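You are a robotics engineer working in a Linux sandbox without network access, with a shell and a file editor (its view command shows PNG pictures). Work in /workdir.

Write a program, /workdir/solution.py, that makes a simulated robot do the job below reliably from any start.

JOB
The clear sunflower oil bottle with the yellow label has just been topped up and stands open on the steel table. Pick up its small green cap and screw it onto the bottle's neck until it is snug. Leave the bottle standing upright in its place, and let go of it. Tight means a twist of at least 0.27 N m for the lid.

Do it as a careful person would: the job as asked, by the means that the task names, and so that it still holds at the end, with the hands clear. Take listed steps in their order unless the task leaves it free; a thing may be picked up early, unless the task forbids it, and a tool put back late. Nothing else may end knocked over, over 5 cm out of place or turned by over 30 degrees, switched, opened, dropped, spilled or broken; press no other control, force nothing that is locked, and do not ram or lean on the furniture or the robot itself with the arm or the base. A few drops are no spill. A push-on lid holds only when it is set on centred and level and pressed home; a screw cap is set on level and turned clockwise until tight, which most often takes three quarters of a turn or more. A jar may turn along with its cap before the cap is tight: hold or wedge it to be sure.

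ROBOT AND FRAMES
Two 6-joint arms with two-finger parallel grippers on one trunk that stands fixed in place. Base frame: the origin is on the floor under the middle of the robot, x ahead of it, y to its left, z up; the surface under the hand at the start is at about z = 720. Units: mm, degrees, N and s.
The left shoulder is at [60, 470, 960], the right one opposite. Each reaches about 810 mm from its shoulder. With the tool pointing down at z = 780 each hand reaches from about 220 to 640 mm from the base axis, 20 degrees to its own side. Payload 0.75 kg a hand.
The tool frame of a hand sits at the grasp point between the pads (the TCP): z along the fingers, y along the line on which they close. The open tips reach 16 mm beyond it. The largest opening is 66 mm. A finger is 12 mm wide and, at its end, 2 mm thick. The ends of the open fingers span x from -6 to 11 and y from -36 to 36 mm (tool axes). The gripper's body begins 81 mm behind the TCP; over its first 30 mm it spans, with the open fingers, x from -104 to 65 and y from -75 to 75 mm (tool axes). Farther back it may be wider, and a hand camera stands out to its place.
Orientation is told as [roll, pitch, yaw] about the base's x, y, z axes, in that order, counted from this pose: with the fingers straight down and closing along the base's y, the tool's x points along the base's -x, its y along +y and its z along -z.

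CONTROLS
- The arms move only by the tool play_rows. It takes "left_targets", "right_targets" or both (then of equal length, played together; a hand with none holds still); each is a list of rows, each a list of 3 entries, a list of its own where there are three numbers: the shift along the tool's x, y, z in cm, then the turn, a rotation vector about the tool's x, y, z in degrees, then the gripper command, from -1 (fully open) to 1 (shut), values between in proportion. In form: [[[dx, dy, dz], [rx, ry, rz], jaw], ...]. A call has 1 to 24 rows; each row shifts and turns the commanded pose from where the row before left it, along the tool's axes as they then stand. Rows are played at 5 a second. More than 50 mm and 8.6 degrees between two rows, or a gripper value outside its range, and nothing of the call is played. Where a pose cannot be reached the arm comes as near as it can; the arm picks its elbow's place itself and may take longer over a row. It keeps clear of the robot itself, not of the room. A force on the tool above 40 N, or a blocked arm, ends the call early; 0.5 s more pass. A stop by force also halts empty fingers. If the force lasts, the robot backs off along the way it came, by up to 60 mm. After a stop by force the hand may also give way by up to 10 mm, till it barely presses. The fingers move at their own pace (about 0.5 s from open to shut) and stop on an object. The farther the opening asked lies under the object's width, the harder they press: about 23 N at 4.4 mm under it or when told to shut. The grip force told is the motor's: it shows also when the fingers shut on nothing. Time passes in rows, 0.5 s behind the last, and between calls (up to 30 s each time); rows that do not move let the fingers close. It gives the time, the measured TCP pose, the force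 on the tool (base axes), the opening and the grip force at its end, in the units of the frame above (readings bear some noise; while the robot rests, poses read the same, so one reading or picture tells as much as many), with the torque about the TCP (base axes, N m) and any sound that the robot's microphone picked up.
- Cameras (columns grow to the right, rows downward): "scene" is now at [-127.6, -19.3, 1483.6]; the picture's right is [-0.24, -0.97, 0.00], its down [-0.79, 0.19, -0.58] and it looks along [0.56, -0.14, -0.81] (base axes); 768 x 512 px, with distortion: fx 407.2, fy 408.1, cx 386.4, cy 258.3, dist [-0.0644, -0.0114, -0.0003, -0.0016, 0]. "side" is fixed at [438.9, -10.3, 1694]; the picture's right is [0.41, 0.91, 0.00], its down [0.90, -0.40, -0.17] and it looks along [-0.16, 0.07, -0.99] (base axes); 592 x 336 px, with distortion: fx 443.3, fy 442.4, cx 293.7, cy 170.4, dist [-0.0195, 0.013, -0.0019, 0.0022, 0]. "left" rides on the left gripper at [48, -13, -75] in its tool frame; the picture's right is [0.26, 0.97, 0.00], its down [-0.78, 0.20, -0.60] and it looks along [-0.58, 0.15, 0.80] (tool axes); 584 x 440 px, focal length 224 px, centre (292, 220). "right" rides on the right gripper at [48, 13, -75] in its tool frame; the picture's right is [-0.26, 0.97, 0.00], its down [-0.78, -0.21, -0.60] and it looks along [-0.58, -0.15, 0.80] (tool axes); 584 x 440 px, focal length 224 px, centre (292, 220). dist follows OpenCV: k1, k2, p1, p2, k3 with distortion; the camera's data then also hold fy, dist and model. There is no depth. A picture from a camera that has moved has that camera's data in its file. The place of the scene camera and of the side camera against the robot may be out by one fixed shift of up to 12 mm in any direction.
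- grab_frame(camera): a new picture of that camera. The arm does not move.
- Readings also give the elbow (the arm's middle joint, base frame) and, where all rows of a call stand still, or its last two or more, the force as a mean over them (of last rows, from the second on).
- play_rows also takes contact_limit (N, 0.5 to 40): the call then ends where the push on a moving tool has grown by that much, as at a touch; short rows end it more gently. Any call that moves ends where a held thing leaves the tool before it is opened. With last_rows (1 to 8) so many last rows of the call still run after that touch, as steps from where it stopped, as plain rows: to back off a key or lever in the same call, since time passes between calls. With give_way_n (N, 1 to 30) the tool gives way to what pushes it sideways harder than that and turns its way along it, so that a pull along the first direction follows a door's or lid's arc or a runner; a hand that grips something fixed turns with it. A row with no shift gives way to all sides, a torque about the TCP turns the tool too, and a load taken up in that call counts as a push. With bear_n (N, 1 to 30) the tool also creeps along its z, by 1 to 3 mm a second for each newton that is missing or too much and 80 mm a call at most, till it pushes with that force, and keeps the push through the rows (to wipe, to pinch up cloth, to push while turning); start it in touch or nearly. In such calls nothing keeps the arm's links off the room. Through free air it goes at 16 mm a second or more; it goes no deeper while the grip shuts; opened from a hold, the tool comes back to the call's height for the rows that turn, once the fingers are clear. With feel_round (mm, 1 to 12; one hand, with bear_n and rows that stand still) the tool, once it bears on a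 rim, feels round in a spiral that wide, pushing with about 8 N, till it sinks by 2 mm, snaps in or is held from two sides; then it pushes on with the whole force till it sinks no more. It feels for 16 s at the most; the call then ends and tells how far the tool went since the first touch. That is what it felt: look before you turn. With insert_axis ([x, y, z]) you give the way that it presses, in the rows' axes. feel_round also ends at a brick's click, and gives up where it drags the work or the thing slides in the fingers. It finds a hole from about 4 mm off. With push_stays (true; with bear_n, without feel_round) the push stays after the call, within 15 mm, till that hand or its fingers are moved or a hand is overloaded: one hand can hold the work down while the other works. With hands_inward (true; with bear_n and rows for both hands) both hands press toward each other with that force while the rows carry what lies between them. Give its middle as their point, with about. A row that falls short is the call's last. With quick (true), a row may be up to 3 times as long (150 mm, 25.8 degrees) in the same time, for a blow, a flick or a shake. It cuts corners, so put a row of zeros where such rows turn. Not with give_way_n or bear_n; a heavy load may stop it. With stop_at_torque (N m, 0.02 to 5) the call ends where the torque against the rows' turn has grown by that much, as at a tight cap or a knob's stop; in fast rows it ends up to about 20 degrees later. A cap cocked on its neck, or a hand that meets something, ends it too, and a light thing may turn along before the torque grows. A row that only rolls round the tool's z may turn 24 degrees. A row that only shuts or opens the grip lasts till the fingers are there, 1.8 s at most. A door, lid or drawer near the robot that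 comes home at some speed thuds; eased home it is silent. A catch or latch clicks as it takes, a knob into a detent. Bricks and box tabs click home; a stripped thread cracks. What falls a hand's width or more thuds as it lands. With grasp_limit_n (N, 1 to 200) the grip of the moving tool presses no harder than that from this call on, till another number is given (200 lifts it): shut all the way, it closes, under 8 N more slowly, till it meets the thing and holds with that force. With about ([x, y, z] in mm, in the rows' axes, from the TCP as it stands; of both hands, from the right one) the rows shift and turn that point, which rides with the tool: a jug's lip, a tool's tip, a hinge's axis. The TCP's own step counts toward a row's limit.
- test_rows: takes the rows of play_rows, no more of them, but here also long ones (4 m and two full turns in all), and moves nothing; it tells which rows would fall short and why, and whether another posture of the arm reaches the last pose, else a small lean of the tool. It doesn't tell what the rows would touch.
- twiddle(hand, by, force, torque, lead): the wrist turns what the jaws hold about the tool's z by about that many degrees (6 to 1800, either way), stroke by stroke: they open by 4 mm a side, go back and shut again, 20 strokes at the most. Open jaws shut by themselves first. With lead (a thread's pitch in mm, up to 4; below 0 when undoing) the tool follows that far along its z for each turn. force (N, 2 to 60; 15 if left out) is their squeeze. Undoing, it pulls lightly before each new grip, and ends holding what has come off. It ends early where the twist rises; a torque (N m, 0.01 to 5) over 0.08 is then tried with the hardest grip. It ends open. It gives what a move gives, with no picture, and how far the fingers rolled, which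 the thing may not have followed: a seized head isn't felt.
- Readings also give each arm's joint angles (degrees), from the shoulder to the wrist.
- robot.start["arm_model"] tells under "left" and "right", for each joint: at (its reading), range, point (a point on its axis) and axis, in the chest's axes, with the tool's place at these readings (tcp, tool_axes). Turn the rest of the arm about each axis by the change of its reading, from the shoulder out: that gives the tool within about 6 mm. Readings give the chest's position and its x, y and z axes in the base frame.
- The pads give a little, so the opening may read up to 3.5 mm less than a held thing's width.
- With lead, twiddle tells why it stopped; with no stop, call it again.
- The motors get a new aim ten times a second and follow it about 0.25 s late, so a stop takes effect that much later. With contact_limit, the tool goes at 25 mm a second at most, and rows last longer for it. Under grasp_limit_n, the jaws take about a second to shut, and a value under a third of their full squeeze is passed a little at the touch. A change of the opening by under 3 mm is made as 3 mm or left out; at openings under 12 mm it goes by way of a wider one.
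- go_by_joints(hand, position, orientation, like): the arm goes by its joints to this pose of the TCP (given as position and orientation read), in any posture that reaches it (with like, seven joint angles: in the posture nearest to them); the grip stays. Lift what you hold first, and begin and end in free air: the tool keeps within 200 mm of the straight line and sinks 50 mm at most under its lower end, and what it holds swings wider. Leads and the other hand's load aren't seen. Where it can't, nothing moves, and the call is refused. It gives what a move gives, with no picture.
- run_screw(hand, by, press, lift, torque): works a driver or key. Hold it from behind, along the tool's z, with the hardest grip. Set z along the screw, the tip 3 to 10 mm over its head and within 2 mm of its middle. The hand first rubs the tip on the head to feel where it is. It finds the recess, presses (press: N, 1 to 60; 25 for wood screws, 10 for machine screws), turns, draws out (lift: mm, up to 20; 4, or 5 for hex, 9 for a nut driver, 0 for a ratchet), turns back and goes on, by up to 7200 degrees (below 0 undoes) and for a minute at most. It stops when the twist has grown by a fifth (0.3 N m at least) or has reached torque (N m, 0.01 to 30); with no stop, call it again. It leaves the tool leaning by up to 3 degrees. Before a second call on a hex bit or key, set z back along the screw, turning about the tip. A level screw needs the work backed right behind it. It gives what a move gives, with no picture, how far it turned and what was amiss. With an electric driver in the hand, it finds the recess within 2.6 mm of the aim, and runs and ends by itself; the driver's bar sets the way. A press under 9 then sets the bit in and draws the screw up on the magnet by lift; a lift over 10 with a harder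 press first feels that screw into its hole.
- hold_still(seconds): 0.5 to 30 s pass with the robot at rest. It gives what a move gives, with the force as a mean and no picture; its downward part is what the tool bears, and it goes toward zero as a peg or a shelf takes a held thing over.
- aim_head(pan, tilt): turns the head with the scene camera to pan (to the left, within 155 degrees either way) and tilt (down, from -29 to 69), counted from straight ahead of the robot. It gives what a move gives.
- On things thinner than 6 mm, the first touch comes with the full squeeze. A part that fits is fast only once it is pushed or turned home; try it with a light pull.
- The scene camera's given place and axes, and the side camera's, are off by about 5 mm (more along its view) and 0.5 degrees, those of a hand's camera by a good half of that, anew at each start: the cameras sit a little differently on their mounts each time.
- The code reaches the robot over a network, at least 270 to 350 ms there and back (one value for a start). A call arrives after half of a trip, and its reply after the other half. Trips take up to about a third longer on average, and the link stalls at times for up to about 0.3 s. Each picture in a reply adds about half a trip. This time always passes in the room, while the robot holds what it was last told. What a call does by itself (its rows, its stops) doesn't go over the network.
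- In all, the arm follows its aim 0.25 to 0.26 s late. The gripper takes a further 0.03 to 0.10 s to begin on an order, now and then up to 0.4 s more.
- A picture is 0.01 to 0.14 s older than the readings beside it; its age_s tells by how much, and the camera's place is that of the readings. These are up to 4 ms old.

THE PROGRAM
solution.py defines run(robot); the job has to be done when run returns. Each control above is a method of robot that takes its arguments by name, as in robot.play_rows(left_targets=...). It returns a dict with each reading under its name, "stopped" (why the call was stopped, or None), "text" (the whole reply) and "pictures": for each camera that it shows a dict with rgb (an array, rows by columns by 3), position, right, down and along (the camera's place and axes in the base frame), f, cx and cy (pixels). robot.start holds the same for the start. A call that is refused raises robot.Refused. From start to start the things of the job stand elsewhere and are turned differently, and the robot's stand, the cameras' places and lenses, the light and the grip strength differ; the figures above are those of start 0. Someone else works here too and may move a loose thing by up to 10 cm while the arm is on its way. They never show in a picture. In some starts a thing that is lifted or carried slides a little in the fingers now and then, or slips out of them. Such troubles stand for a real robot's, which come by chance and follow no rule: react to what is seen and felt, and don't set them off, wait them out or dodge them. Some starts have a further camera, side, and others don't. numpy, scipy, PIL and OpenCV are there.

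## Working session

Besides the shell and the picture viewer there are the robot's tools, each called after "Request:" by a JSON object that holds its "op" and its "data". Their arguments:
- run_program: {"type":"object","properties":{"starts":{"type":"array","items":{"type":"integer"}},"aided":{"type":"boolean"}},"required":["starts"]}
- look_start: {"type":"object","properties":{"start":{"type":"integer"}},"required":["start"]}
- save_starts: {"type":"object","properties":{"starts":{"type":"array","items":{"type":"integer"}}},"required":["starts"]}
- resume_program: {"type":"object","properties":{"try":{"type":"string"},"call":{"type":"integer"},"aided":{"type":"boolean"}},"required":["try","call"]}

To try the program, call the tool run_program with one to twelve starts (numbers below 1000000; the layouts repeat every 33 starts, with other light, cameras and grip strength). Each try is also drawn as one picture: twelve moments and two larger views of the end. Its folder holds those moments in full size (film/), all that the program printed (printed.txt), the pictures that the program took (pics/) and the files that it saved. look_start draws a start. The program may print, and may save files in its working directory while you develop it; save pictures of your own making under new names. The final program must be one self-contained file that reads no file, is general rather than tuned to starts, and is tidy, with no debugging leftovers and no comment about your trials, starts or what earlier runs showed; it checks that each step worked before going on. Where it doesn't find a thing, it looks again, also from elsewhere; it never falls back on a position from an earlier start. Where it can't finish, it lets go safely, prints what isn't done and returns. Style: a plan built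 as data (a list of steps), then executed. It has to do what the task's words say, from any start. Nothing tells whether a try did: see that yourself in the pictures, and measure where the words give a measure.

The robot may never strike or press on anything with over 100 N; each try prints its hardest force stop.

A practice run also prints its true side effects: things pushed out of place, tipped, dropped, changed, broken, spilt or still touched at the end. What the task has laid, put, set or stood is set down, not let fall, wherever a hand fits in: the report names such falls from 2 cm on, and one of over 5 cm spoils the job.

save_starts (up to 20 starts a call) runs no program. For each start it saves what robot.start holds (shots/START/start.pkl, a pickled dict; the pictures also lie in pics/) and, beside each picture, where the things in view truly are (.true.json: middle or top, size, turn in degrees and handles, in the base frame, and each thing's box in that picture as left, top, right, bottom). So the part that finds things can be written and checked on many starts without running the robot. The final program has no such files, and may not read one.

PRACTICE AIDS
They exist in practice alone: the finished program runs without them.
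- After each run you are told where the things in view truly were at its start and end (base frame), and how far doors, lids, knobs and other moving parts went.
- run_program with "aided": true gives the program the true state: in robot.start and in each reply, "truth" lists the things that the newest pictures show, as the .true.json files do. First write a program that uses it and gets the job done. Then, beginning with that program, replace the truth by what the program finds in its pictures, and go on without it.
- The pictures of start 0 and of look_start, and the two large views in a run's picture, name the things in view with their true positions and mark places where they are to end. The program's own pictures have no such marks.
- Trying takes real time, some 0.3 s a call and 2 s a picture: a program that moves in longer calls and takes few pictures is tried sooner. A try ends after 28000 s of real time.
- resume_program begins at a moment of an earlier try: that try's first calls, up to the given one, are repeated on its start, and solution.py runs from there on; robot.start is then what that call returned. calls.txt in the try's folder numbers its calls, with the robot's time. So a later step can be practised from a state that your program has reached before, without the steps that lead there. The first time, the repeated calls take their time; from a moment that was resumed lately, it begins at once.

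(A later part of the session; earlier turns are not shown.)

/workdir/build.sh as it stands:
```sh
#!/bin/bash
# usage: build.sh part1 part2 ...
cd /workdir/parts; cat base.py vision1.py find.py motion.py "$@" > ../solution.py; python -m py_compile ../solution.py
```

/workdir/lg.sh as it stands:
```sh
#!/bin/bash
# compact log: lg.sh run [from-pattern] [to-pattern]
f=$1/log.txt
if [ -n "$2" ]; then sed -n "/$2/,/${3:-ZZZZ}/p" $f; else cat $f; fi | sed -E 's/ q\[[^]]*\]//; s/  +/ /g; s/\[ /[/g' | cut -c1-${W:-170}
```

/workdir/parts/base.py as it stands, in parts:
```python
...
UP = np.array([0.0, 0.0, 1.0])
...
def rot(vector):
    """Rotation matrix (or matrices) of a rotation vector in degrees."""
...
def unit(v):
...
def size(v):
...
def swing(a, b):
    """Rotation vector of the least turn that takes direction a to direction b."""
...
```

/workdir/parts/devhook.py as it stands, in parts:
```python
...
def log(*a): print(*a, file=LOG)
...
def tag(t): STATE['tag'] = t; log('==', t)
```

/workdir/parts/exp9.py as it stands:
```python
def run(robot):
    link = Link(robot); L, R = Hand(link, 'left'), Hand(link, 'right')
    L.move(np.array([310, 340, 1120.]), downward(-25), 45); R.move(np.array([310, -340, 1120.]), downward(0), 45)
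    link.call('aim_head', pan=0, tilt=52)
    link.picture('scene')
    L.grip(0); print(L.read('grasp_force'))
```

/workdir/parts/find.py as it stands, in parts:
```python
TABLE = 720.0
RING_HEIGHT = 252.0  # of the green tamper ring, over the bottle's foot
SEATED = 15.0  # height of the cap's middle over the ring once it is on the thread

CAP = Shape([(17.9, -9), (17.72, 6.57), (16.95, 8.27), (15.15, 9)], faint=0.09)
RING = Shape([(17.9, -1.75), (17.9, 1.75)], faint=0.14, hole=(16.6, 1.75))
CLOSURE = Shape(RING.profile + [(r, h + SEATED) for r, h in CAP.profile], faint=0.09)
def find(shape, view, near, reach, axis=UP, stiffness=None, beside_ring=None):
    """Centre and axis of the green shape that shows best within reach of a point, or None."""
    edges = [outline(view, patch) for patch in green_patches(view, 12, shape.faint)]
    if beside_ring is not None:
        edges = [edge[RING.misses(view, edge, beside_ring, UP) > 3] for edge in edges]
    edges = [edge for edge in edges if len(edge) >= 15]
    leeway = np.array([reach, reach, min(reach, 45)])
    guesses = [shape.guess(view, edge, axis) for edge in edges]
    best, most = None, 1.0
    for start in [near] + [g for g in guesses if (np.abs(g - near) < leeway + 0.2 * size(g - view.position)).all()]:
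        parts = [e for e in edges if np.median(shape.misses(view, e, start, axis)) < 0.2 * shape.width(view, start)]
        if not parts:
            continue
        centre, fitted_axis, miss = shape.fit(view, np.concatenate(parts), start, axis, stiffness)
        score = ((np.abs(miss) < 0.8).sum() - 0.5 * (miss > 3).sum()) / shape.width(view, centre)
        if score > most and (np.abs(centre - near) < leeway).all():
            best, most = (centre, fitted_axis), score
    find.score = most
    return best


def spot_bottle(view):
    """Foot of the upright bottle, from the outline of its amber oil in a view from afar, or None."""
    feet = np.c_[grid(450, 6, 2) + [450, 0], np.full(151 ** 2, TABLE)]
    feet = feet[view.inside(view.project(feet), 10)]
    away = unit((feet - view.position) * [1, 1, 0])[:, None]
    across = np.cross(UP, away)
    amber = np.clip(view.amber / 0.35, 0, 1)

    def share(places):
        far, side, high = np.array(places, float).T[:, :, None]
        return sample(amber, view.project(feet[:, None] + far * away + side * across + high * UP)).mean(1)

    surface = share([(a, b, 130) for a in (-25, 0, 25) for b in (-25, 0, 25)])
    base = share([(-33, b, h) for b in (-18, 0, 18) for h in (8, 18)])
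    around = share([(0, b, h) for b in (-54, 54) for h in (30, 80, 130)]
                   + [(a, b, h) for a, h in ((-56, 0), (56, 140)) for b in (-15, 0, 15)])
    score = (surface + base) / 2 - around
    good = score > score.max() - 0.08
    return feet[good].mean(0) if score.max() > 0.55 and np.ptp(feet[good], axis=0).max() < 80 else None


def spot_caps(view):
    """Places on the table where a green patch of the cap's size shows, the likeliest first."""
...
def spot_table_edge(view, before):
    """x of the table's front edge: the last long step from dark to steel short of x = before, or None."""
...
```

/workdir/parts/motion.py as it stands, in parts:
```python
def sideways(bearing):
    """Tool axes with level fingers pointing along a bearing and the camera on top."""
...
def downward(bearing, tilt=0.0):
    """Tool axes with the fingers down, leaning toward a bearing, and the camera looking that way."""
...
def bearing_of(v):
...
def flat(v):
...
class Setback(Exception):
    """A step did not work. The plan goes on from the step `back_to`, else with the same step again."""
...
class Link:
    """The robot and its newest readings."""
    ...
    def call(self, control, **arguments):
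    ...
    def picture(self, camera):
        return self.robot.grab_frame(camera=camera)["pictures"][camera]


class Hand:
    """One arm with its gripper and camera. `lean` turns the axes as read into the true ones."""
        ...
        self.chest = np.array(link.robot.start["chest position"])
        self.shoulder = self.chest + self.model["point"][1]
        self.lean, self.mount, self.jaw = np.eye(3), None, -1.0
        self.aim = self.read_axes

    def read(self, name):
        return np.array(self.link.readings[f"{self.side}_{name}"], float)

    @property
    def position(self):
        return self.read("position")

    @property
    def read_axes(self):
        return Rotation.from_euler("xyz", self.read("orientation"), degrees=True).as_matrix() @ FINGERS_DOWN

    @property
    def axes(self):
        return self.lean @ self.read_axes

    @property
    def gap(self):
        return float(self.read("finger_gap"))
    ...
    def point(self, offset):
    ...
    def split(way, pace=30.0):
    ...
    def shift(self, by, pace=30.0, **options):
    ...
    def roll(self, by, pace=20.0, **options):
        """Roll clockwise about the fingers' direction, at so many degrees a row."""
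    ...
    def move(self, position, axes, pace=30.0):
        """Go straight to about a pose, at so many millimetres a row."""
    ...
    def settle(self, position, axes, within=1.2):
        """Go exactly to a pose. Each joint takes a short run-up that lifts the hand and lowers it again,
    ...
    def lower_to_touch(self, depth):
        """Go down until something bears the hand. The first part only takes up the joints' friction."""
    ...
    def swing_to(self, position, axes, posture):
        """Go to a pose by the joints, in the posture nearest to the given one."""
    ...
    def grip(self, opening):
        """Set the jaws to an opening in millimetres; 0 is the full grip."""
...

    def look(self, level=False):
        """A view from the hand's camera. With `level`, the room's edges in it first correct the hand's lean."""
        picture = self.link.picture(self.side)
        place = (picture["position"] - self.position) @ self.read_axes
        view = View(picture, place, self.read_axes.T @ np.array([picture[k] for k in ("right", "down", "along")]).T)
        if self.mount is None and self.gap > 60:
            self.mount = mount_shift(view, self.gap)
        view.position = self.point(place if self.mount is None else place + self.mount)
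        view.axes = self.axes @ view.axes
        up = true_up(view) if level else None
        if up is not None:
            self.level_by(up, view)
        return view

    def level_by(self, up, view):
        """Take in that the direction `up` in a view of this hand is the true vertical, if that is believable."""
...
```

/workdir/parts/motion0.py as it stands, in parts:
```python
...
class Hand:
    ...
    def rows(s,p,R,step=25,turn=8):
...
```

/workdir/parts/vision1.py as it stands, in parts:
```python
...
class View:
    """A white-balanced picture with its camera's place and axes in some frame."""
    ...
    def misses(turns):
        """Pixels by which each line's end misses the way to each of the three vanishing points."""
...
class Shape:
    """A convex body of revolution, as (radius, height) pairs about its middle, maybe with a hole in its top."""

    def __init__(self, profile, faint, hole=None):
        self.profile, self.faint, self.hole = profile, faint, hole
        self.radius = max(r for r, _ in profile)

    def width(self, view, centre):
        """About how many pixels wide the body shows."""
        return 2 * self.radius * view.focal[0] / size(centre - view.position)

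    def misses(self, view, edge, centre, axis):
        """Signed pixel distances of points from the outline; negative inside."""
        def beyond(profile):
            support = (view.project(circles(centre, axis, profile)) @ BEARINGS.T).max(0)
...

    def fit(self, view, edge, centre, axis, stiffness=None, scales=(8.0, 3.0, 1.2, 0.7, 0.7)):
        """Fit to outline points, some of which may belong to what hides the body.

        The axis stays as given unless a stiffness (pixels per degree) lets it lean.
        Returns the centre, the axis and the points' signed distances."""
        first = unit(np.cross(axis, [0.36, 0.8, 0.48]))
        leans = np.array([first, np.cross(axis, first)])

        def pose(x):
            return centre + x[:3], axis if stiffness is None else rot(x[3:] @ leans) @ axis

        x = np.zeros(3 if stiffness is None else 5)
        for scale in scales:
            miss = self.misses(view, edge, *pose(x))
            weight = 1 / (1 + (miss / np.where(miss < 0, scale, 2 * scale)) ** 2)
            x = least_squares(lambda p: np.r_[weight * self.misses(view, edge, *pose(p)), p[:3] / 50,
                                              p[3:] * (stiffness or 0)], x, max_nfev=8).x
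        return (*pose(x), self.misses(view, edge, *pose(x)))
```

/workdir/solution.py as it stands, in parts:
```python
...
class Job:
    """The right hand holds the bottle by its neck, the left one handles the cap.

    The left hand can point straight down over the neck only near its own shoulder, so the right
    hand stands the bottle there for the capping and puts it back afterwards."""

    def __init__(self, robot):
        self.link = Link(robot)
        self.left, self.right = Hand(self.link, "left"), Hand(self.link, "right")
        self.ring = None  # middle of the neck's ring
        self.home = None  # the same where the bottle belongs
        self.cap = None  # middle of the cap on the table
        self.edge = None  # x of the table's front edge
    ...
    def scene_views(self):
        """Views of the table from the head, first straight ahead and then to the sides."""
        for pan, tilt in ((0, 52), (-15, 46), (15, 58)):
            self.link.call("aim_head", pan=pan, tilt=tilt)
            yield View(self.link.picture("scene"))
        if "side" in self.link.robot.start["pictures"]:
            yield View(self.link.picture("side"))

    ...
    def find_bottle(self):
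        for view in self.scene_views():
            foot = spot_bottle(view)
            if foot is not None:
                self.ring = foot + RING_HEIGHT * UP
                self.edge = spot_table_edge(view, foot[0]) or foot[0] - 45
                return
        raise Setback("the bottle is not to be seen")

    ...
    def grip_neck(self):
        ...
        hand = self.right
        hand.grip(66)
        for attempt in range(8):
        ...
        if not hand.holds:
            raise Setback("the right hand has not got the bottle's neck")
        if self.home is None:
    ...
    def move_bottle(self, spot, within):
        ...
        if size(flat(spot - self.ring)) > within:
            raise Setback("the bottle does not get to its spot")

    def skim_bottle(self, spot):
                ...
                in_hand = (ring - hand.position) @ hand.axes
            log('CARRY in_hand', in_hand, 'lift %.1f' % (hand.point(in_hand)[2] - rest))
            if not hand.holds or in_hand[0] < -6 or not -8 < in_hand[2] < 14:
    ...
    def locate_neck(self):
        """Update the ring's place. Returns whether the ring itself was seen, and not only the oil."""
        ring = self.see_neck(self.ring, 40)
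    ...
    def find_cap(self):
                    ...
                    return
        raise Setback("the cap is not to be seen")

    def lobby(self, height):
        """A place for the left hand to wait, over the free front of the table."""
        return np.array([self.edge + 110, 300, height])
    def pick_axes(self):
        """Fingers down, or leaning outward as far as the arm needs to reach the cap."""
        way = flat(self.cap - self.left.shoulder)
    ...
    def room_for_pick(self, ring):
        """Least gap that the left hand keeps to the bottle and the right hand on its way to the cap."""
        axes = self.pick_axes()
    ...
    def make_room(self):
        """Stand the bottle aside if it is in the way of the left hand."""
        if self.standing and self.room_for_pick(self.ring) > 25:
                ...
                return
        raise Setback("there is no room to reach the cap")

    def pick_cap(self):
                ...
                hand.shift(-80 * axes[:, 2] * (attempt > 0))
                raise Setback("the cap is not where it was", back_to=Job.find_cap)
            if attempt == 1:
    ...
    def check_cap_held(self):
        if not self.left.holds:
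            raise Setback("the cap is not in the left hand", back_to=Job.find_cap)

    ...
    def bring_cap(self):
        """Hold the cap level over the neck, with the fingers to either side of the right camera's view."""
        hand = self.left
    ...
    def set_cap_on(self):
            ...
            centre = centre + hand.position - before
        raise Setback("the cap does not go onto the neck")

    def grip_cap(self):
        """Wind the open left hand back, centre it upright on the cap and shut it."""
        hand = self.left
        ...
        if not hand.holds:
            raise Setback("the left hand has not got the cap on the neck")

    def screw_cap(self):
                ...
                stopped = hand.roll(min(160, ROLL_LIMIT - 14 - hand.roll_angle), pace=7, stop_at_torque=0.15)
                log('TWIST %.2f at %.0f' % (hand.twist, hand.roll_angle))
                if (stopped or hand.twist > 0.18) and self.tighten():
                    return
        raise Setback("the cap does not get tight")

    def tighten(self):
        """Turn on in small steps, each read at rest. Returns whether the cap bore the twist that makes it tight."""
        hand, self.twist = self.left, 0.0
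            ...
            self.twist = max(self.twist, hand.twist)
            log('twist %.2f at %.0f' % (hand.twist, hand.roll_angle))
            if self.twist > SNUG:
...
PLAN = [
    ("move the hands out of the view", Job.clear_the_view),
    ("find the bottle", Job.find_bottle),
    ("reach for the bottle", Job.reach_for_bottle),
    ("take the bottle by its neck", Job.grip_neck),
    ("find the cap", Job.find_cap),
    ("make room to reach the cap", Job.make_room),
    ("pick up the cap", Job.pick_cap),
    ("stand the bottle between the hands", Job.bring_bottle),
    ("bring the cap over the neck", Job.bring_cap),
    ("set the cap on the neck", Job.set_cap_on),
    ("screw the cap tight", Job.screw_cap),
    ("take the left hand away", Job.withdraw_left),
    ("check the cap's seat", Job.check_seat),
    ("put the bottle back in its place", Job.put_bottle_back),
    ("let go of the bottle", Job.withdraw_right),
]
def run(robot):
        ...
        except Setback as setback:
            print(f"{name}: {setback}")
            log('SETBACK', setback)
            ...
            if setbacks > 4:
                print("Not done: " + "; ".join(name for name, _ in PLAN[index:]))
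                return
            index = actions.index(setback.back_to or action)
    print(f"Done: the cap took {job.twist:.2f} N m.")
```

```bash
cd /workdir && cat > stats.py <<'EOF'
import re,sys,numpy as np
np.set_printoptions(precision=1,suppress=True,linewidth=200)
for run in sys.argv[1:]:
    T=[];tw=[];grip=None;sb=[]
    for l in open(run+'/log.txt'):
        m=re.search(r's\d+_(\w+?)_(\w+)\.pkl (\[.*\])',l)
        if m: T.append((m[2],{t[0]:t for t in eval(m[3])}))
        if l.startswith('twist'): tw.append(float(l.split()[1]))
        if l.startswith('SETBACK'): sb.append(l[8:48].strip())
        m=re.search(r' r p.*gap 3\S+/(\S+)',l)
        if m and not grip: grip=m[1]
    both=[(n,t) for n,t in T if len(t)==2]
    on=[t for n,t in both if n=='set_cap_on']; end=[t for n,t in both if n in('check_seat','put_bottle_back')]
    rel=lambda t:t['lid'][2]-t['sun'][2]
    turned=(rel(on[-1])-rel(end[0]))%360 if on and end else None
    slip=(end[0]['sun'][2]-on[-1]['sun'][2]+180)%360-180 if on and end else None
    lids=[np.array(t['lid'][1]) for n,t in T if 'lid' in t and t['lid'][1][2]<745]; suns=[(n,np.array(t['sun'][1]),t['sun'][2]) for n,t in T if 'sun' in t]
    pre=[s for n,s,y in suns if n in('find_bottle','reach_for_bottle','grip_neck')]
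    lm=max(np.linalg.norm(a-lids[0]) for a in lids); 
    first=[]
    for n,s,y in suns:
        if n in('find_bottle','reach_for_bottle','grip_neck','find_cap'): first.append((s,y))
        else: break
    bm=np.linalg.norm(first[-1][0]-first[0][0])
    print(run[5:],'grip',grip,'turned',turned,'slip',slip,'tw',max(tw) if tw else None,len(tw),'lidmoved %.0f botmoved %.0f'%(lm,bm),'home %.0f yaw %.0f'%(np.linalg.norm(suns[-1][1]-first[-1][0]),(suns[-1][2]-first[-1][1]+180)%360-180),'maxtilt',max(t['sun'][3] for n,t in T if 'sun' in t),sb)
EOF
python stats.py runs/017_* runs/018_*; W=170 ./lg.sh runs/018_start12 "== screw_cap" "== withdraw_left" | grep -v TEXT | tail -24;  python jt.py runs/018_start12 right 30 90 | tail -3
```

```text
017_start0 grip 23.3 turned 265.0 slip -17.0 tw None 0 lidmoved 0 botmoved 1 home 5 yaw -17 maxtilt 3 []
017_start14 grip 21.3 turned 260.0 slip -2.0 tw None 0 lidmoved 0 botmoved 1 home 2 yaw -10 maxtilt 4 []
017_start5 grip 32.4 turned 263.0 slip 0.0 tw None 0 lidmoved 0 botmoved 1 home 18 yaw 0 maxtilt 3 []
018_start1 grip 33.0 turned 258.0 slip 0.0 tw 0.48 2 lidmoved 0 botmoved 1 home 5 yaw -5 maxtilt 2 []
018_start10 grip 32.0 turned 259.0 slip -3.0 tw 0.5 3 lidmoved 0 botmoved 1 home 5 yaw -6 maxtilt 1 []
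018_start11 grip 27.6 turned None slip None tw None 0 lidmoved 0 botmoved 1 home 163 yaw 17 maxtilt 2 ['the bottle is not where it was', 'the bottle is not where it was', 'the bottle is not where it was', 'the bottle is not where it was', 'the bottle is not where it was']
018_start12 grip 24.0 turned 255.0 slip -11.0 tw 0.38 7 lidmoved 0 botmoved 1 home 13 yaw -10 maxtilt 2 []
018_start13 grip 33.1 turned 276.0 slip -6.0 tw 0.52 6 lidmoved 0 botmoved 1 home 3 yaw -2 maxtilt 2 ['the bottle has slid in the fingers']
018_start2 grip 32.8 turned 276.0 slip -1.0 tw 0.53 4 lidmoved 0 botmoved 1 home 4 yaw -1 maxtilt 1 []
018_start3 grip 32.9 turned 263.0 slip -3.0 tw 0.51 6 lidmoved 0 botmoved 1 home 7 yaw -9 maxtilt 2 []
018_start4 grip 33.5 turned 276.0 slip 0.0 tw 0.55 4 lidmoved 0 botmoved 1 home 3 yaw 2 maxtilt 2 []
018_start6 grip 21.2 turned 261.0 slip 0.0 tw 0.53 4 lidmoved 0 botmoved 1 home 8 yaw 10 maxtilt 5 ['the bottle has slid in the fingers', 'stopped in row 4 (left hand): the force']
018_start7 grip 33.3 turned 259.0 slip -3.0 tw 0.49 4 lidmoved 0 botmoved 1 home 4 yaw -4 maxtilt 2 []
018_start8 grip 33.0 turned 261.0 slip -7.0 tw 0.51 7 lidmoved 0 botmoved 1 home 7 yaw -8 maxtilt 2 []
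018_start9 grip 32.8 turned 260.0 slip 0.0 tw 0.5 3 lidmoved 0 botmoved 1 home 6 yaw 0 maxtilt 2 []
 #92 t169.8 pr left=10 l p[358.9 97.1 1002.7] F[3.9 -5. 6.6] T[0.33 0.12 -0.06] gap 65.7/0.1 
 #93 s30_left_screw_cap.pkl [('lid', [357.0, 97.0, 991.0], 171.0, 0), ('sun', [357.0, 97.0, 857.0], -140.0, 0)]
GRIP off [-0.3 0.3 1. ] lean [-1.3 1.3 -0. ] tilt [-0.1 -0.6 0. ]
 #94 t172.1 pr left=3 l p[358.9 97.2 1002.2] F[0.1 0.5 4.5] T[0.17 0.02 0. ] gap 35.6/23.5 
 #95 t173.1 pr left=1 l p[359.1 97.2 1002.5] F[8.1 -10.5 16.5] T[0.45 0.33 0.03] gap 35.6/24.4 
 #96 t179.0 pr left=23 stop_at_torque=0.15 l p[358.7 98.6 1000.6] F[-5.5 8.8 2.4] T[-0.18 -0.1 0.09] gap 35.6/24.1 
TWIST 0.09 at -3
 #97 t183.0 pr left=22 stop_at_torque=0.15 l p[360.7 98.7 999.4] F[0.9 1.8 0.4] T[-0.38 -0.02 -0.39] gap 35.6/24.1 stopped in row 16 (left hand): the torque grew by the a
TWIST -0.39 at 95
 #98 t184.0 pr left=1 l p[360.6 98.8 999.5] F[3.3 -5. 1.3] T[-0.06 -0.14 0.15] gap 35.6/23.8 
twist 0.15 at 95
 #99 t185.0 pr left=1 l p[360.8 99. 999.4] F[-0.4 -1. -1.4] T[-0.05 -0.18 0.37] gap 35.6/24.1 
twist 0.38 at 96
 #100 t186.0 pr left=1 l p[361. 99.3 999.6] F[0.9 -1.4 -0.5] T[-0.14 -0.22 0.33] gap 35.6/24.0 
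twist 0.34 at 98
 #101 t187.1 pr left=1 l p[361.3 99.3 999.5] F[5.6 -5.6 3.8] T[-0.03 0.32 0.39] gap 35.6/23.8 
twist 0.38 at 100
 #102 t188.1 pr left=1 l p[361.8 99.7 999.6] F[-3.7 4.3 -5.3] T[-0.58 -0.4 0.29] gap 35.6/24.2 
twist 0.31 at 102
 #103 t189.1 pr left=1 l p[362.2 100. 999.7] F[-4.3 5.1 -5.4] T[-0.5 -0.42 0.25] gap 35.6/24.4 
twist 0.27 at 104
 #104 t190.2 pr left=1 l p[362.6 100.2 999.5] F[-0.3 0.3 -2.7] T[-0.41 -0.25 0.37] gap 35.6/24.1 
twist 0.38 at 106
== withdraw_left
62 [359.1  84.7 959.2] F [ 0.  -1.   4.9] q [ 70.5  37.1  95.9  39.1 -50.3 149.7] tau [-0.31 -3.15 -1.84 -0.27 -1.04  0.01] 65.7
64 [358.1  83.8 961.7] F [1.5 2.3 5.7] q [ 70.5  36.7  96.2  38.9 -50.3 149.9] tau [-0.06 -3.26 -2.51 -0.4  -0.6   0.05] 65.7
66 [358.4  83.7 961.2] F [ 0.3 -4.6  5.6] q [ 70.5  36.7  96.3  39.  -50.4 149.9] tau [-1.27 -3.32 -1.18 -0.1  -1.09 -0.1 ] 33.0
```

```bash
cd /workdir && python - <<'EOF'
def swap(s,a,b,new):
    i=s.index(a); j=s.index(b,i); return s[:i]+new+s[j:]
f=open('parts/find.py').read()
f=swap(f,'    guesses = [shape.guess','def spot_bottle','''    starts = [(near, (8.0, 3.0)), (near, (2.0,))]
    for edge in edges:
        guess = shape.guess(view, edge, axis)
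        if (np.abs(guess - near) < leeway + 0.2 * size(guess - view.position)).all():
            starts.append((guess, (8.0, 3.0)))
    best, most = None, 1.0
    for start, coarse in starts:
        close = [e for e in edges if np.median(shape.misses(view, e, start, axis)) < 0.2 * shape.width(view, start)]
        for points in [np.concatenate(close), max(close, key=len)] if len(close) > 1 else close:
            centre, fitted_axis, miss = shape.fit(view, points, start, axis, stiffness, coarse + (1.2, 0.7, 0.7))
            score = ((np.abs(miss) < 0.8).sum() - shape.fussy * (miss > 3).sum()) / shape.width(view, centre)
            if score > most and (np.abs(centre - near) < leeway).all():
                best, most = (centre, fitted_axis), score
    find.score = most
    return best


''')
f=f.replace("faint=0.14, hole=(16.6, 1.75))","faint=0.14, fussy=0.15, hole=(16.6, 1.75))")
open('parts/find.py','w').write(f)
v=open('parts/vision1.py').read()
v=v.replace('''    """A convex body of revolution, as (radius, height) pairs about its middle, maybe with a hole in its top."""

    def __init__(self, profile, faint, hole=None):
        self.profile, self.faint, self.hole = profile, faint, hole''','''    """A convex body of revolution, as (radius, height) pairs about its middle, maybe with a hole in its top.

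    `faint` is the least green that belongs to it, `fussy` how much green beyond its outline counts against a fit."""

    def __init__(self, profile, faint=0.09, fussy=0.5, hole=None):
        self.profile, self.faint, self.fussy, self.hole = profile, faint, fussy, hole''')
v=v.replace("def fit(self, view, edge, centre, axis, stiffness=None, scales=(8.0, 3.0, 1.2, 0.7, 0.7)):","def fit(self, view, edge, centre, axis, stiffness, scales):")
open('parts/vision1.py','w').write(v)
f=open('parts/find.py').read().replace(", faint=0.09)",")"); open('parts/find.py','w').write(f)
EOF
python t_ring.py runs/018_start11/s{07,17,18,19,20,27}_right*; grep -h "CAP off" -B1 runs/018_start*/log.txt | grep -v "^--" | python -c "
import sys,re,numpy as np
L=sys.stdin.read().split('\n'); rows=[]
for a,b in zip(L[::2],L[1::2]):
    t={x[0]:x for x in eval(re.search(r'pkl (\[.*\])',a)[1])}
    o=np.array(re.search(r'off \[(.*?)\]',b)[1].split(),float)
    if 'lid' in t and 'sun' in t: rows.append(np.r_[o,np.array(t['lid'][1])-t['sun'][1],t['lid'][3],t['sun'][3]])
R=np.array(rows); np.set_printoptions(precision=2,suppress=True)
for n,m in (('hover',(R[:,2]>32)&(R[:,2]<41)),('rim',(R[:,2]>26)&(R[:,2]<30)),('on',R[:,2]<18)):
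    print(n,m.sum(),'meas',R[m,:3].mean(0),R[m,:3].std(0),'true',R[m,3:6].mean(0),'err',(R[m,:3]-R[m,3:6]).mean(0),(R[m,:3]-R[m,3:6]).std(0))
"
```

```text
runs/018_start11/s07_right_grip_neck.pkl 2 [1083, 368] [10.2  0.4  6.7] 1.627532006307984
runs/018_start11/s17_right_bring_bottle.pkl 2 [1120, 254] [9.6 2.6 6.3] 1.4671553629630059
runs/018_start11/s18_right_bring_bottle.pkl 2 [1114, 250] [9.4 2.4 6.6] 1.523199194724776
runs/018_start11/s19_right_bring_bottle.pkl 2 [1163, 255] [12.3  0.1  5.8] 1.4764047227693702
runs/018_start11/s20_right_bring_bottle.pkl 2 [1174, 257] [12.4  0.2  5.7] 1.409201040587365
runs/018_start11/s27_right_grip_neck.pkl 2 [1102, 236] [10.8 -1.3  6.3] 1.302209638247871
hover 29 meas [-0.14  0.07 36.89] [1.39 0.82 1.59] true [  0.14   0.07 154.62] err [  -0.28   -0.   -117.73] [0.79 0.79 0.43]
rim 11 meas [ 0.1  -1.55 27.63] [1.07 0.56 0.28] true [  0.91  -1.27 145.27] err [  -0.81   -0.27 -117.65] [1.16 0.58 0.23]
on 11 meas [-0.49 -0.75 16.29] [0.31 0.59 0.33] true [  0.    -0.09 133.82] err [  -0.49   -0.66 -117.53] [0.31 0.53 0.37]
```

```bash
cd /workdir && cp parts/job.py parts/job_v1.py && cat > parts/job.py <<'EOF'


SNUG = 0.5  # N m as read at the wrist, which includes the wrist's own friction
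LEAST_TWIST = 0.38  # N m as read: what must be reached where a grip slips before SNUG
ROLL_LIMIT = 163.0
RIM = 27.5  # height of the cap's middle over the ring when it rests on the neck's rim
HOVER = 36.0  # the same, while it is being centred
SKIM = 10.0  # height at which the bottle is carried
MOST_PULL = 20.0  # N as read while lifting, which includes the joints' friction
STIFFNESS = 0.5  # N for each millimetre that the right hand trails its command

PARK = {"left": (np.array([310.0, 340, 1120]), downward(-25)), "right": (np.array([310.0, -340, 1120]), downward(0))}
SIDE_POSTURE = [70, 20, 0, 120, 35, -60, 160]
NECK_GRIP = np.array([10.5, 0, 7])  # where the ring lies in the right tool frame
PICK_GRIP = np.array([2.5, 0, 10.5])  # where the cap's middle lies in the left tool frame, to carry it
SCREW_GRIP = np.array([0.5, 0, 12.5])  # the same, to turn it
GRIPPER_BODY = np.array([[x, y, z] for x in (-104, -20, 65) for y in (-75, 0, 75) for z in (-81, -111)]
                        + [[x, y, z] for x in (-50, 50) for y in (-50, 50) for z in (-20, -160, -220)], float)

LOOSE, HELD, ON_NECK, TIGHT, FINISHED = range(5)  # how far the cap has got


class Job:
    """The right hand holds the bottle by its neck, the left one handles the cap.

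    The left hand can point straight down over the neck only near its own shoulder, so the right
    hand stands the bottle there for the capping and puts it back afterwards."""

    def __init__(self, robot):
        self.link = Link(robot)
        self.left, self.right = Hand(self.link, "left"), Hand(self.link, "right")
        self.stage = LOOSE
        self.edge = None  # x of the table's front edge
        self.ring = None  # middle of the neck's ring
        self.home = None  # the same where the bottle belongs
        self.standing = True  # whether the bottle stands on its own
        self.cap = None  # middle of the cap where it last lay on the table
        self.cap_axis = None  # the held cap's axis in the left tool frame
        self.twist = 0.0  # the most that the cap has borne

    # Looking

    def clear_the_view(self):
        for hand in (self.left, self.right):
            hand.move(*PARK[hand.side], pace=45)

    def scene_views(self):
        """Views of the table from the head, first straight ahead and then to the sides."""
        for pan, tilt in ((0, 52), (-15, 46), (15, 58)):
            self.link.call("aim_head", pan=pan, tilt=tilt)
            yield View(self.link.picture("scene"))
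        if "side" in self.link.robot.start["pictures"]:
            yield View(self.link.picture("side"))

    def find_bottle(self):
        for view in self.scene_views():
            foot = spot_bottle(view)
            if foot is not None:
                self.ring = foot + RING_HEIGHT * UP
                self.edge = self.edge or spot_table_edge(view, foot[0]) or foot[0] - 45
                return
        raise Setback("the bottle is not to be seen", back_to=Job.clear_the_view)

    def see_neck(self, near, reach, level=True):
        """Middle of the ring as the right camera sees it, or None."""
        for _ in range(2):
            found = find(RING if self.stage < ON_NECK else CLOSURE, self.right.look(level), near, reach)
            if found:
                return found[0]
        return None

    def follow_bottle(self):
        """Take the bottle's place from its oil in the right camera. Returns how far that is from the old place."""
        foot = spot_bottle(self.right.look(level=True))
        if foot is None:
            self.withdraw_right()
            raise Setback("the bottle is not where it was", back_to=Job.find_bottle)
        moved = flat(foot - self.ring)
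        self.ring = self.ring + moved
        return size(moved)

    def locate_neck(self):
        """Update the ring's place. Returns whether the ring itself was seen, and not only the oil."""
        ring = self.see_neck(self.ring, 40)
        if ring is None:
            self.follow_bottle()
        else:
            self.ring = ring
        return ring is not None

    # The bottle

    def neck_axes(self, ring):
        return sideways(bearing_of(ring - self.right.shoulder) - 20)

    def reach_for_bottle(self):
        hand, axes = self.right, self.neck_axes(self.ring)
        hand.swing_to(self.ring - 100 * axes[:, 2] + 135 * UP, axes, SIDE_POSTURE)
        for height in (65, 10):
            for _ in range(3):
                if self.follow_bottle() < 35:
                    break
                axes = self.neck_axes(self.ring)
                hand.move(flat(self.ring - 100 * axes[:, 2]) + hand.position[2] * UP, axes)
            hand.move(self.ring - 90 * axes[:, 2] + height * UP, axes)

    def hold_bottle(self):
        """Centre the open jaws on the neck of the standing bottle and shut them, unless they hold it already."""
        hand = self.right
        if self.standing and hand.holds:
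            return
        self.stand_bottle()
        for attempt in range(8):
            seen = self.locate_neck()
            axes = self.neck_axes(self.ring)
            off = (self.ring - hand.point(NECK_GRIP)) @ axes
            if seen and (np.abs(off) < np.array([1.5, 2, 2.5]) * (1 if attempt < 4 else 2)).all():
                hand.grip(0)
                break
            stand_off = 45 * (not seen or off[2] > 60 or abs(off[1]) > 12)
            if stand_off and off[2] < 35:
                hand.shift(-45 * hand.axes[:, 2])
            hand.settle(self.ring - axes @ NECK_GRIP - stand_off * axes[:, 2], axes, within=3 if stand_off else 1.5)
        if not hand.holds:
            raise Setback("the right hand has not got the bottle's neck")
        if self.home is None:
            self.home = self.ring

    def stand_bottle(self):
        """Lower the bottle onto the table if it is carried, and open the jaws."""
        hand = self.right
        if not self.standing:
            if hand.holds:
                hand.lower_to_touch(50)
            self.standing = True
            self.ring = flat(hand.point(NECK_GRIP)) + self.ring[2] * UP
        hand.open()

    def move_bottle(self, spot, within):
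        """Stand the bottle at a spot and leave the jaws around its neck."""
        for slack in (1, 1.5, 2, 2.5):
            if self.standing and size(flat(spot - self.ring)) < slack * within:
                return
            self.hold_bottle()
            self.skim_bottle(spot)
            self.stand_bottle()
            self.locate_neck()
        raise Setback("the bottle does not get to its spot")

    def skim_bottle(self, spot):
        """Carry the bottle just over the table, as long as it stays put in the fingers.

        The full bottle is all that the arm can lift: far from the shoulder the table keeps a little of its weight."""
        hand, rest, in_hand = self.right, self.ring[2], NECK_GRIP
        self.standing = False
        hand.shift(30 * UP, pace=10)
        sag = self.neck_axes(self.ring).T @ hand.axes
        for _ in range(30):
            ring = self.see_neck(hand.point(in_hand), 40, level=False)
            if ring is not None:
                in_hand = (ring - hand.position) @ hand.axes
            log('CARRY in_hand', in_hand, 'lift %.1f' % (hand.point(in_hand)[2] - rest), ring is not None)
            if not hand.holds or in_hand[0] < 0 or not -4 < in_hand[2] < 14:
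                raise Setback("the bottle has slid in the fingers")
            ring, spare = hand.point(in_hand), (MOST_PULL - hand.pull) / STIFFNESS
            way, rise = flat(spot - ring), min(rest + SKIM - ring[2], spare)
            if size(way) < 4:
                return
            step = way * min(1, 40 / size(way)) * (rise < 8)
            axes = self.neck_axes(ring + step) @ sag
            hand.move(ring + step + rise * UP - axes @ in_hand, axes, pace=10)

    def put_bottle_back(self):
        self.stand_bottle()
        self.move_bottle(self.home, within=8)

    def withdraw_right(self):
        hand = self.right
        self.stand_bottle()
        hand.shift(-80 * hand.axes[:, 2] + 25 * UP, pace=15)
        hand.shift((TABLE + 400 - hand.position[2]) * UP)

    # The cap on the table

    def lobby(self, height):
        """A place for the left hand to wait, over the free front of the table."""
        return np.array([self.edge + 110, 300, height])

    def park_left(self):
        hand = self.left
        if hand.position[2] < TABLE + 340:
            hand.move(self.lobby(hand.position[2]), hand.axes)
        hand.move(*PARK["left"])

    def cap_views(self):
        yield from self.scene_views()
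        for position, bearing in (([310, 200, 1100], -60), ([330, 300, 1100], 0), ([310, 200, 1100], -130)):
            self.left.move(np.array(position, float), downward(bearing, 10))
            yield self.left.look()

    def find_cap(self):
        self.left.open()
        self.park_left()
        for view in self.cap_views():
            for place in spot_caps(view):
                if place[0] > self.edge - 60 and size(flat(place - self.left.shoulder)) < 760:
                    self.cap = place
                    return
        raise Setback("the cap is not to be seen")

    def pick_axes(self):
        """Fingers down, or leaning outward as far as the arm needs to reach the cap."""
        way = flat(self.cap - self.left.shoulder)
        return downward(bearing_of(way), np.degrees(np.arcsin(np.clip((size(way) - 550) / 200, 0, 0.75))))

    def room_for_pick(self, ring):
        """Least gap that the left hand keeps to the bottle and the right hand on its way to the cap."""
        axes = self.pick_axes()
        above = self.cap - 110 * axes[:, 2]
        way = np.r_[np.linspace(self.lobby(above[2]), above, 8), [self.cap]]
        body = (way[:, None] + GRIPPER_BODY @ axes.T).reshape(-1, 3)
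        back = -self.neck_axes(ring)[:, 2]
        return min(np.linalg.norm(flat(body - ring - distance * back), axis=1).min() - radius
                   for distance, radius in ((0, 52), (120, 80), (220, 60)))

    def make_room(self):
        """Stand the bottle aside if it is in the way of the left hand."""
        if self.standing and self.room_for_pick(self.ring) > 25:
            return
        spots = [np.array([x, y, self.ring[2]]) for x in np.arange(max(self.edge + 70, 300), self.edge + 250, 20)
                 for y in np.arange(-260, 100, 20)]
        for spot in sorted(spots, key=lambda s: size(s - self.ring)):
            if 390 < size(flat(spot - self.right.shoulder)) < 690 and self.room_for_pick(spot) > 40:
                self.park_left()
                self.move_bottle(spot, within=12)
                return
        raise Setback("there is no room to reach the cap")

    def pick_cap(self):
        hand, axes = self.left, self.pick_axes()
        above = self.cap - 110 * axes[:, 2]
        hand.move(self.lobby(hand.position[2]), axes)
        hand.move(self.lobby(above[2] + 20), axes)
        hand.move(above + 15 * UP, axes, pace=20)
        for attempt in range(8):
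            view = hand.look()
            found = find(CAP, view, self.cap, 40)
            if found is None:
                hand.shift(-80 * axes[:, 2] * (attempt > 0))
                raise Setback("the cap is not where it was", back_to=Job.find_cap)
            if attempt == 1:
                hand.level_by((find(CAP, view, found[0], 10, stiffness=0.05) or found)[1], view)
                found = find(CAP, view, self.cap, 40) or found
            self.cap = found[0]
            off = (self.cap - hand.point(PICK_GRIP)) @ axes
            if (np.abs(off) < np.array([2, 3, 2]) * (1 if attempt < 5 else 1.7)).all():
                hand.grip(0)
                break
            stand_off = 45 if off[2] > 70 or abs(off[1]) > 12 else 0
            hand.settle(self.cap - axes @ PICK_GRIP - stand_off * axes[:, 2], axes, within=3 if stand_off else 1.8)
        self.stage, self.cap_axis = HELD, UP @ axes
        hand.move(self.cap - 110 * axes[:, 2], axes, pace=20)
        self.check_cap_held()
        hand.move(self.lobby(above[2]), axes)
        self.check_cap_held()

    def check_cap_held(self):
        if not self.left.holds:
            self.stage = LOOSE
            raise Setback("the cap is not in the left hand", back_to=Job.find_cap)

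    # Capping

    def bring_bottle(self):
        """Stand the bottle where the left hand can point straight down onto its neck, and hold it there."""
        shoulder = self.left.shoulder
        x = max(self.edge + 65, 300)
        y = shoulder[1] - np.sqrt(max(480 ** 2 - (x - shoulder[0]) ** 2, 0))
        self.move_bottle(np.array([x, y, self.ring[2]]), within=15)
        self.hold_bottle()

    def bring_cap(self):
        """Hold the cap level over the neck, with the fingers to either side of the right camera's view."""
        hand, height = self.left, TABLE + RING_HEIGHT
        axes = downward(bearing_of(-self.right.axes[:, 2]))
        axes = rot(swing(axes @ self.cap_axis, UP)) @ axes
        for position, turn in ((self.lobby(height + 100), hand.axes), (flat(self.ring) + (height + 100) * UP, axes)):
            self.check_cap_held()
            hand.move(position, turn)
        self.check_cap_held()
        hand.settle(flat(self.ring) + (height + 46) * UP - axes @ PICK_GRIP, axes, within=3)

    def set_cap_on(self):
        """Centre and level the cap by the right camera and lower it, till it has slipped over the thread."""
        hand, centre, axis, lowered = self.left, self.ring + 46 * UP, UP, False
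        aim = 0.8 * unit(flat(hand.shoulder - self.ring))  # the hand strays outward on its way down
        for attempt in range(20):
            view = self.right.look()
            self.check_cap_held()
            self.ring = (find(RING, view, self.ring, 10) or [self.ring])[0]
            found = find(CAP, view, centre, 45, axis, stiffness=0.15, beside_ring=self.ring)
            if found is None:
                log('CAP none')
                hand.shift(-6 * UP, pace=2)
                continue
            (centre, axis), before = found, hand.position
            off = centre - self.ring
            close = off[2] < 42 and size(flat(off)) < 8
            turn = swing(axis, UP) * close
            log('CAP off', off, 'turn', turn)
            if close and off[2] < SEATED + 3 and size(turn) < 5:
                self.stage = ON_NECK
                hand.shift(6 * UP)
                return
            if close and off[2] < RIM - 3 and size(turn) < 4:
                hand.shift((SEATED - 1 - off[2]) * UP, pace=1.5)
            elif close and not lowered and size(flat(off) - aim) < 1 + 0.06 * attempt and size(turn) < 2.5:
                hand.shift((RIM - 7 - off[2]) * UP, pace=1.5)
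                lowered = True
            else:
                if lowered:
                    aim = np.clip(aim - 0.4 * flat(off), -2, 2)
                axes = rot(turn) @ hand.axes
                hand.settle(hand.point(PICK_GRIP) - off + aim + HOVER * UP - axes @ PICK_GRIP, axes, within=1.0)
                axis, lowered = UP, False
            centre = centre + hand.position - before
        raise Setback("the cap does not go onto the neck")

    def grip_cap(self):
        """Wind the open left hand back, centre it upright on the cap and shut it."""
        hand = self.left
        hand.open()
        cap = hand.point(SCREW_GRIP)
        hand.shift(25 * UP)
        hand.move(cap + 30 * UP, hand.upright)
        hand.roll(-ROLL_LIMIT - hand.roll_angle)
        for attempt in range(7):
            found = find(CLOSURE, hand.look(level=attempt < 2), cap - SEATED * UP, 25)
            if found is None:
                hand.shift(10 * UP)
                continue
            cap = found[0] + SEATED * UP
            off = np.r_[(cap - hand.point(SCREW_GRIP)) @ hand.upright, size(swing(hand.axes[:, 2], -UP))]
            log('GRIP off', off)
            if (np.abs(off) < np.array([2, 2.5, 2.5, 2]) * (1 if attempt < 4 else 1.5)).all():
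                hand.grip(0)
                break
            place = cap - hand.upright @ SCREW_GRIP + 16 * UP * (size(off[:2]) > 9)
            hand.settle(place, hand.upright, within=1.8)
        if not hand.holds:
            raise Setback("the left hand has not got the cap on the neck")

    def screw_cap(self):
        hand = self.left
        for _ in range(4):
            self.grip_cap()
            hand.shift(-3 * UP)
            while hand.roll_angle < ROLL_LIMIT - 20 and hand.holds:
                stopped = hand.roll(min(160, ROLL_LIMIT - 14 - hand.roll_angle), pace=7, stop_at_torque=0.15)
                log('TWIST %.2f at %.0f' % (hand.twist, hand.roll_angle))
                if (stopped or hand.twist > 0.18) and self.tighten():
                    self.stage = TIGHT
                    return
        raise Setback("the cap does not get tight")

    def tighten(self):
        """Turn on in small steps, each read at rest. Returns whether the cap bore the twist that makes it tight."""
        hand, self.twist = self.left, 0.0
        for _ in range(7):
            hand.roll(2)
            self.twist = max(self.twist, hand.twist)
            log('twist %.2f at %.0f' % (hand.twist, hand.roll_angle))
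            if self.twist > SNUG:
                break
        return self.twist > LEAST_TWIST

    def withdraw_left(self):
        hand = self.left
        if hand.holds:
            hand.roll(-1.5)
            hand.shift(6 * UP)
        hand.open()
        hand.shift(max(TABLE + 360 - hand.position[2], 0) * UP, pace=15)
        hand.roll(-hand.roll_angle)
        self.park_left()

    def check_seat(self):
        view = self.right.look()
        found = find(CAP, view, self.ring + SEATED * UP, 15, stiffness=0.15, beside_ring=self.ring)
        log('SEAT', found and (found[0] - self.ring, swing(found[1], UP)))


# Each step: its name, what it does, and the cap's stage from which on it is no longer needed.
PLAN = [
    ("move the hands out of the view", Job.clear_the_view, FINISHED),
    ("find the bottle", Job.find_bottle, FINISHED),
    ("reach for the bottle", Job.reach_for_bottle, FINISHED),
    ("take the bottle by its neck", Job.hold_bottle, FINISHED),
    ("find the cap", Job.find_cap, HELD),
    ("make room to reach the cap", Job.make_room, HELD),
    ("pick up the cap", Job.pick_cap, HELD),
    ("stand the bottle between the hands", Job.bring_bottle, ON_NECK),
    ("bring the cap over the neck", Job.bring_cap, ON_NECK),
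    ("set the cap on the neck", Job.set_cap_on, ON_NECK),
    ("screw the cap tight", Job.screw_cap, TIGHT),
    ("take the left hand away", Job.withdraw_left, FINISHED),
    ("check the cap's seat", Job.check_seat, FINISHED),
    ("put the bottle back in its place", Job.put_bottle_back, FINISHED),
    ("let go of the bottle", Job.withdraw_right, FINISHED),
]


def run(robot):
    job, actions = Job(robot), [action for _, action, _ in PLAN]
    index, setbacks = 0, 0
    while index < len(PLAN):
        name, action, until = PLAN[index]
        tag(action.__name__)
        try:
            if job.stage < until:
                action(job)
            index += 1
        except Setback as setback:
            print(f"{name}: {setback}")
            log('SETBACK', setback)
            setbacks += 1
            if setbacks > 6:
                print("Not done: " + "; ".join(name for name, _, _ in PLAN[index:]))
                return
            index = actions.index(setback.back_to or action)
    print(f"Done: the cap took {job.twist:.2f} N m.")
EOF
python - <<'EOF'
m=open('parts/motion.py').read()
m=m.replace('''    def look(self, level=False):''','''    def open(self):
        if self.jaw > -1:
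            self.grip(66)

    def look(self, level=False):''')
m=m.replace('''    @property
    def gap(self):''','''    @property
    def upright(self):
        """The nearest axes with the fingers straight down."""
        return rot(swing(self.axes[:, 2], -UP)) @ self.axes

    @property
    def gap(self):''')
open('parts/motion.py','w').write(m)
EOF
sed -i "s/'grip_neck'/'grip_neck','hold_bottle'/g" stats.py
cat > parts/exp10.py <<'EOF'

_tighten = Job.tighten
def tighten(self):
    ok = _tighten(self)
    hand = self.left
    for press in (0, 15, 15):
        hand.roll(-2)
        self.right.shift(-press * UP, pace=5)
        log('NOTE press', press, 'pull %.1f' % self.right.pull)
        self.right.look()
        for _ in range(6):
            hand.roll(2)
            log('twist %.2f at %.0f' % (hand.twist, hand.roll_angle))
        self.right.look()
    return ok
Job.tighten = tighten
EOF
./build.sh devhook.py job.py exp10.py
```

```text
(no output)
```

Request:
{"op": "run_program", "data": {"starts": [12,19,21,0,11,4], "aided": true}}

```text
start 12: the program ran to its end; ended at 359 s after 211 calls; force stops 0; side effects: none; picture: runs/019_start12/film.png
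truly, at the start (base frame, mm): lid middle [510.0, 80.0, 729.0], turned -90.0 degrees; sunflower oil bottle middle [363.0, -123.0, 856.0], turned -155.0 degrees
truly, at the end (base frame, mm): lid middle [371.0, -124.0, 987.0], turned -132.0 degrees; sunflower oil bottle middle [371.0, -124.0, 856.0], turned -179.0 degrees
truly, parts that move: right table drawer slides from 0 (shut) to 380 (open) mm: 0 at the start, 0 to 0 on the way, 0 at the end; kitchen scale tare button slides from 0 (shut) to 2 (open) mm: -0 at the start, -0 to -0 on the way, -0 at the end; middle table drawer slides from 0 (shut) to 380 (open) mm: 0 at the start, 0 to 0 on the way, 0 at the end; press plate turns from 0 (shut) to 112 (open) degrees: -0 at the start, -0 to -0 on the way, -0 at the end
Done: the cap took 0.48 N m.

start 19: the program ran to its end; ended at 248 s after 160 calls; force stops 0; side effects: none; picture: runs/019_start19/film.png
truly, at the start (base frame, mm): lid middle [410.0, 80.0, 729.0], turned -90.0 degrees; sunflower oil bottle middle [368.0, -30.0, 856.0], turned -21.0 degrees
truly, at the end (base frame, mm): lid middle [374.0, -26.0, 987.0], turned -117.0 degrees; sunflower oil bottle middle [374.0, -26.0, 856.0], turned -24.0 degrees
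truly, parts that move: kitchen scale tare button slides from 0 (shut) to 2 (open) mm: -0 at the start, -0 to -0 on the way, -0 at the end; right table drawer slides from 0 (shut) to 380 (open) mm: 0 at the start, 0 to 0 on the way, 0 at the end; middle table drawer slides from 0 (shut) to 380 (open) mm: 0 at the start, 0 to 0 on the way, 0 at the end; press plate turns from 0 (shut) to 112 (open) degrees: -0 at the start, -0 to -0 on the way, -0 at the end
Done: the cap took 0.52 N m.

start 21: the program ran to its end; ended at 312 s after 194 calls; force stops 0; side effects: none; picture: runs/019_start21/film.png
truly, at the start (base frame, mm): lid middle [510.0, 30.0, 729.0], turned -90.0 degrees; sunflower oil bottle middle [519.0, -161.0, 856.0], turned -66.0 degrees
truly, at the end (base frame, mm): lid middle [523.0, -158.0, 988.0], turned -141.0 degrees; sunflower oil bottle middle [523.0, -158.0, 856.0], turned -83.0 degrees
truly, parts that move: kitchen scale tare button slides from 0 (shut) to 2 (open) mm: -0 at the start, -0 to -0 on the way, -0 at the end; right table drawer slides from 0 (shut) to 380 (open) mm: 0 at the start, 0 to 0 on the way, 0 at the end; middle table drawer slides from 0 (shut) to 380 (open) mm: 0 at the start, 0 to 0 on the way, 0 at the end; press plate turns from 0 (shut) to 112 (open) degrees: -0 at the start, -0 to -0 on the way, -0 at the end
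Done: the cap took 0.53 N m.

start 0: the program ran to its end; ended at 352 s after 244 calls; force stops 1, the hardest at 40 N; side effects: none; picture: runs/019_start0/film.png
truly, at the start (base frame, mm): lid middle [410.0, 130.0, 729.0], turned -90.0 degrees; sunflower oil bottle middle [448.0, 41.0, 856.0], turned 6.0 degrees
truly, at the end (base frame, mm): lid middle [447.0, 37.0, 987.0], turned -171.0 degrees; sunflower oil bottle middle [447.0, 37.0, 856.0], turned -58.0 degrees; kitchen scale tare button middle [564.0, -5.0, 739.0], slid to -0.0 (shut 0.0, open 2.0)
truly, parts that move: kitchen scale tare button slides from 0 (shut) to 2 (open) mm: -0 at the start, -0 to -0 on the way, -0 at the end; right table drawer slides from 0 (shut) to 380 (open) mm: 0 at the start, 0 to 0 on the way, 0 at the end; middle table drawer slides from 0 (shut) to 380 (open) mm: 0 at the start, 0 to 0 on the way, 0 at the end; press plate turns from 0 (shut) to 112 (open) degrees: -0 at the start, -0 to -0 on the way, -0 at the end
screw the cap tight: stopped in row 3 (right hand): the force on the tool passed its limit at 40 N (the readings are from after the stop); the commanded pose is now the measured one
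Done: the cap took 0.49 N m.

start 11: the program ran to its end; ended at 293 s after 177 calls; force stops 0; side effects: none; picture: runs/019_start11/film.png
truly, at the start (base frame, mm): lid middle [460.0, 130.0, 729.0], turned -90.0 degrees; sunflower oil bottle middle [409.0, -62.0, 856.0], turned 12.0 degrees
truly, at the end (base frame, mm): lid middle [417.0, -60.0, 987.0], turned -140.0 degrees; sunflower oil bottle middle [417.0, -60.0, 856.0], turned 1.0 degrees
truly, parts that move: kitchen scale tare button slides from 0 (shut) to 2 (open) mm: -0 at the start, -0 to -0 on the way, -0 at the end; right table drawer slides from 0 (shut) to 380 (open) mm: 0 at the start, 0 to 0 on the way, 0 at the end; middle table drawer slides from 0 (shut) to 380 (open) mm: 0 at the start, 0 to 0 on the way, 0 at the end; press plate turns from 0 (shut) to 112 (open) degrees: -0 at the start, -0 to -0 on the way, -0 at the end
Done: the cap took 0.52 N m.

start 4: the program ran to its end; ended at 238 s after 142 calls; force stops 0; side effects: none; picture: runs/019_start4/film.png
truly, at the start (base frame, mm): lid middle [410.0, 80.0, 729.0], turned -90.0 degrees; sunflower oil bottle middle [312.0, -49.0, 856.0], turned 172.0 degrees
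truly, at the end (base frame, mm): lid middle [318.0, -40.0, 987.0], turned -120.0 degrees; sunflower oil bottle middle [318.0, -40.0, 856.0], turned 161.0 degrees
truly, parts that move: kitchen scale tare button slides from 0 (shut) to 2 (open) mm: -0 at the start, -0 to -0 on the way, -0 at the end; middle table drawer slides from 0 (shut) to 380 (open) mm: 0 at the start, 0 to 0 on the way, 0 at the end; press plate turns from 0 (shut) to 112 (open) degrees: -0 at the start, -0 to -0 on the way, -0 at the end
Done: the cap took 0.51 N m.
```

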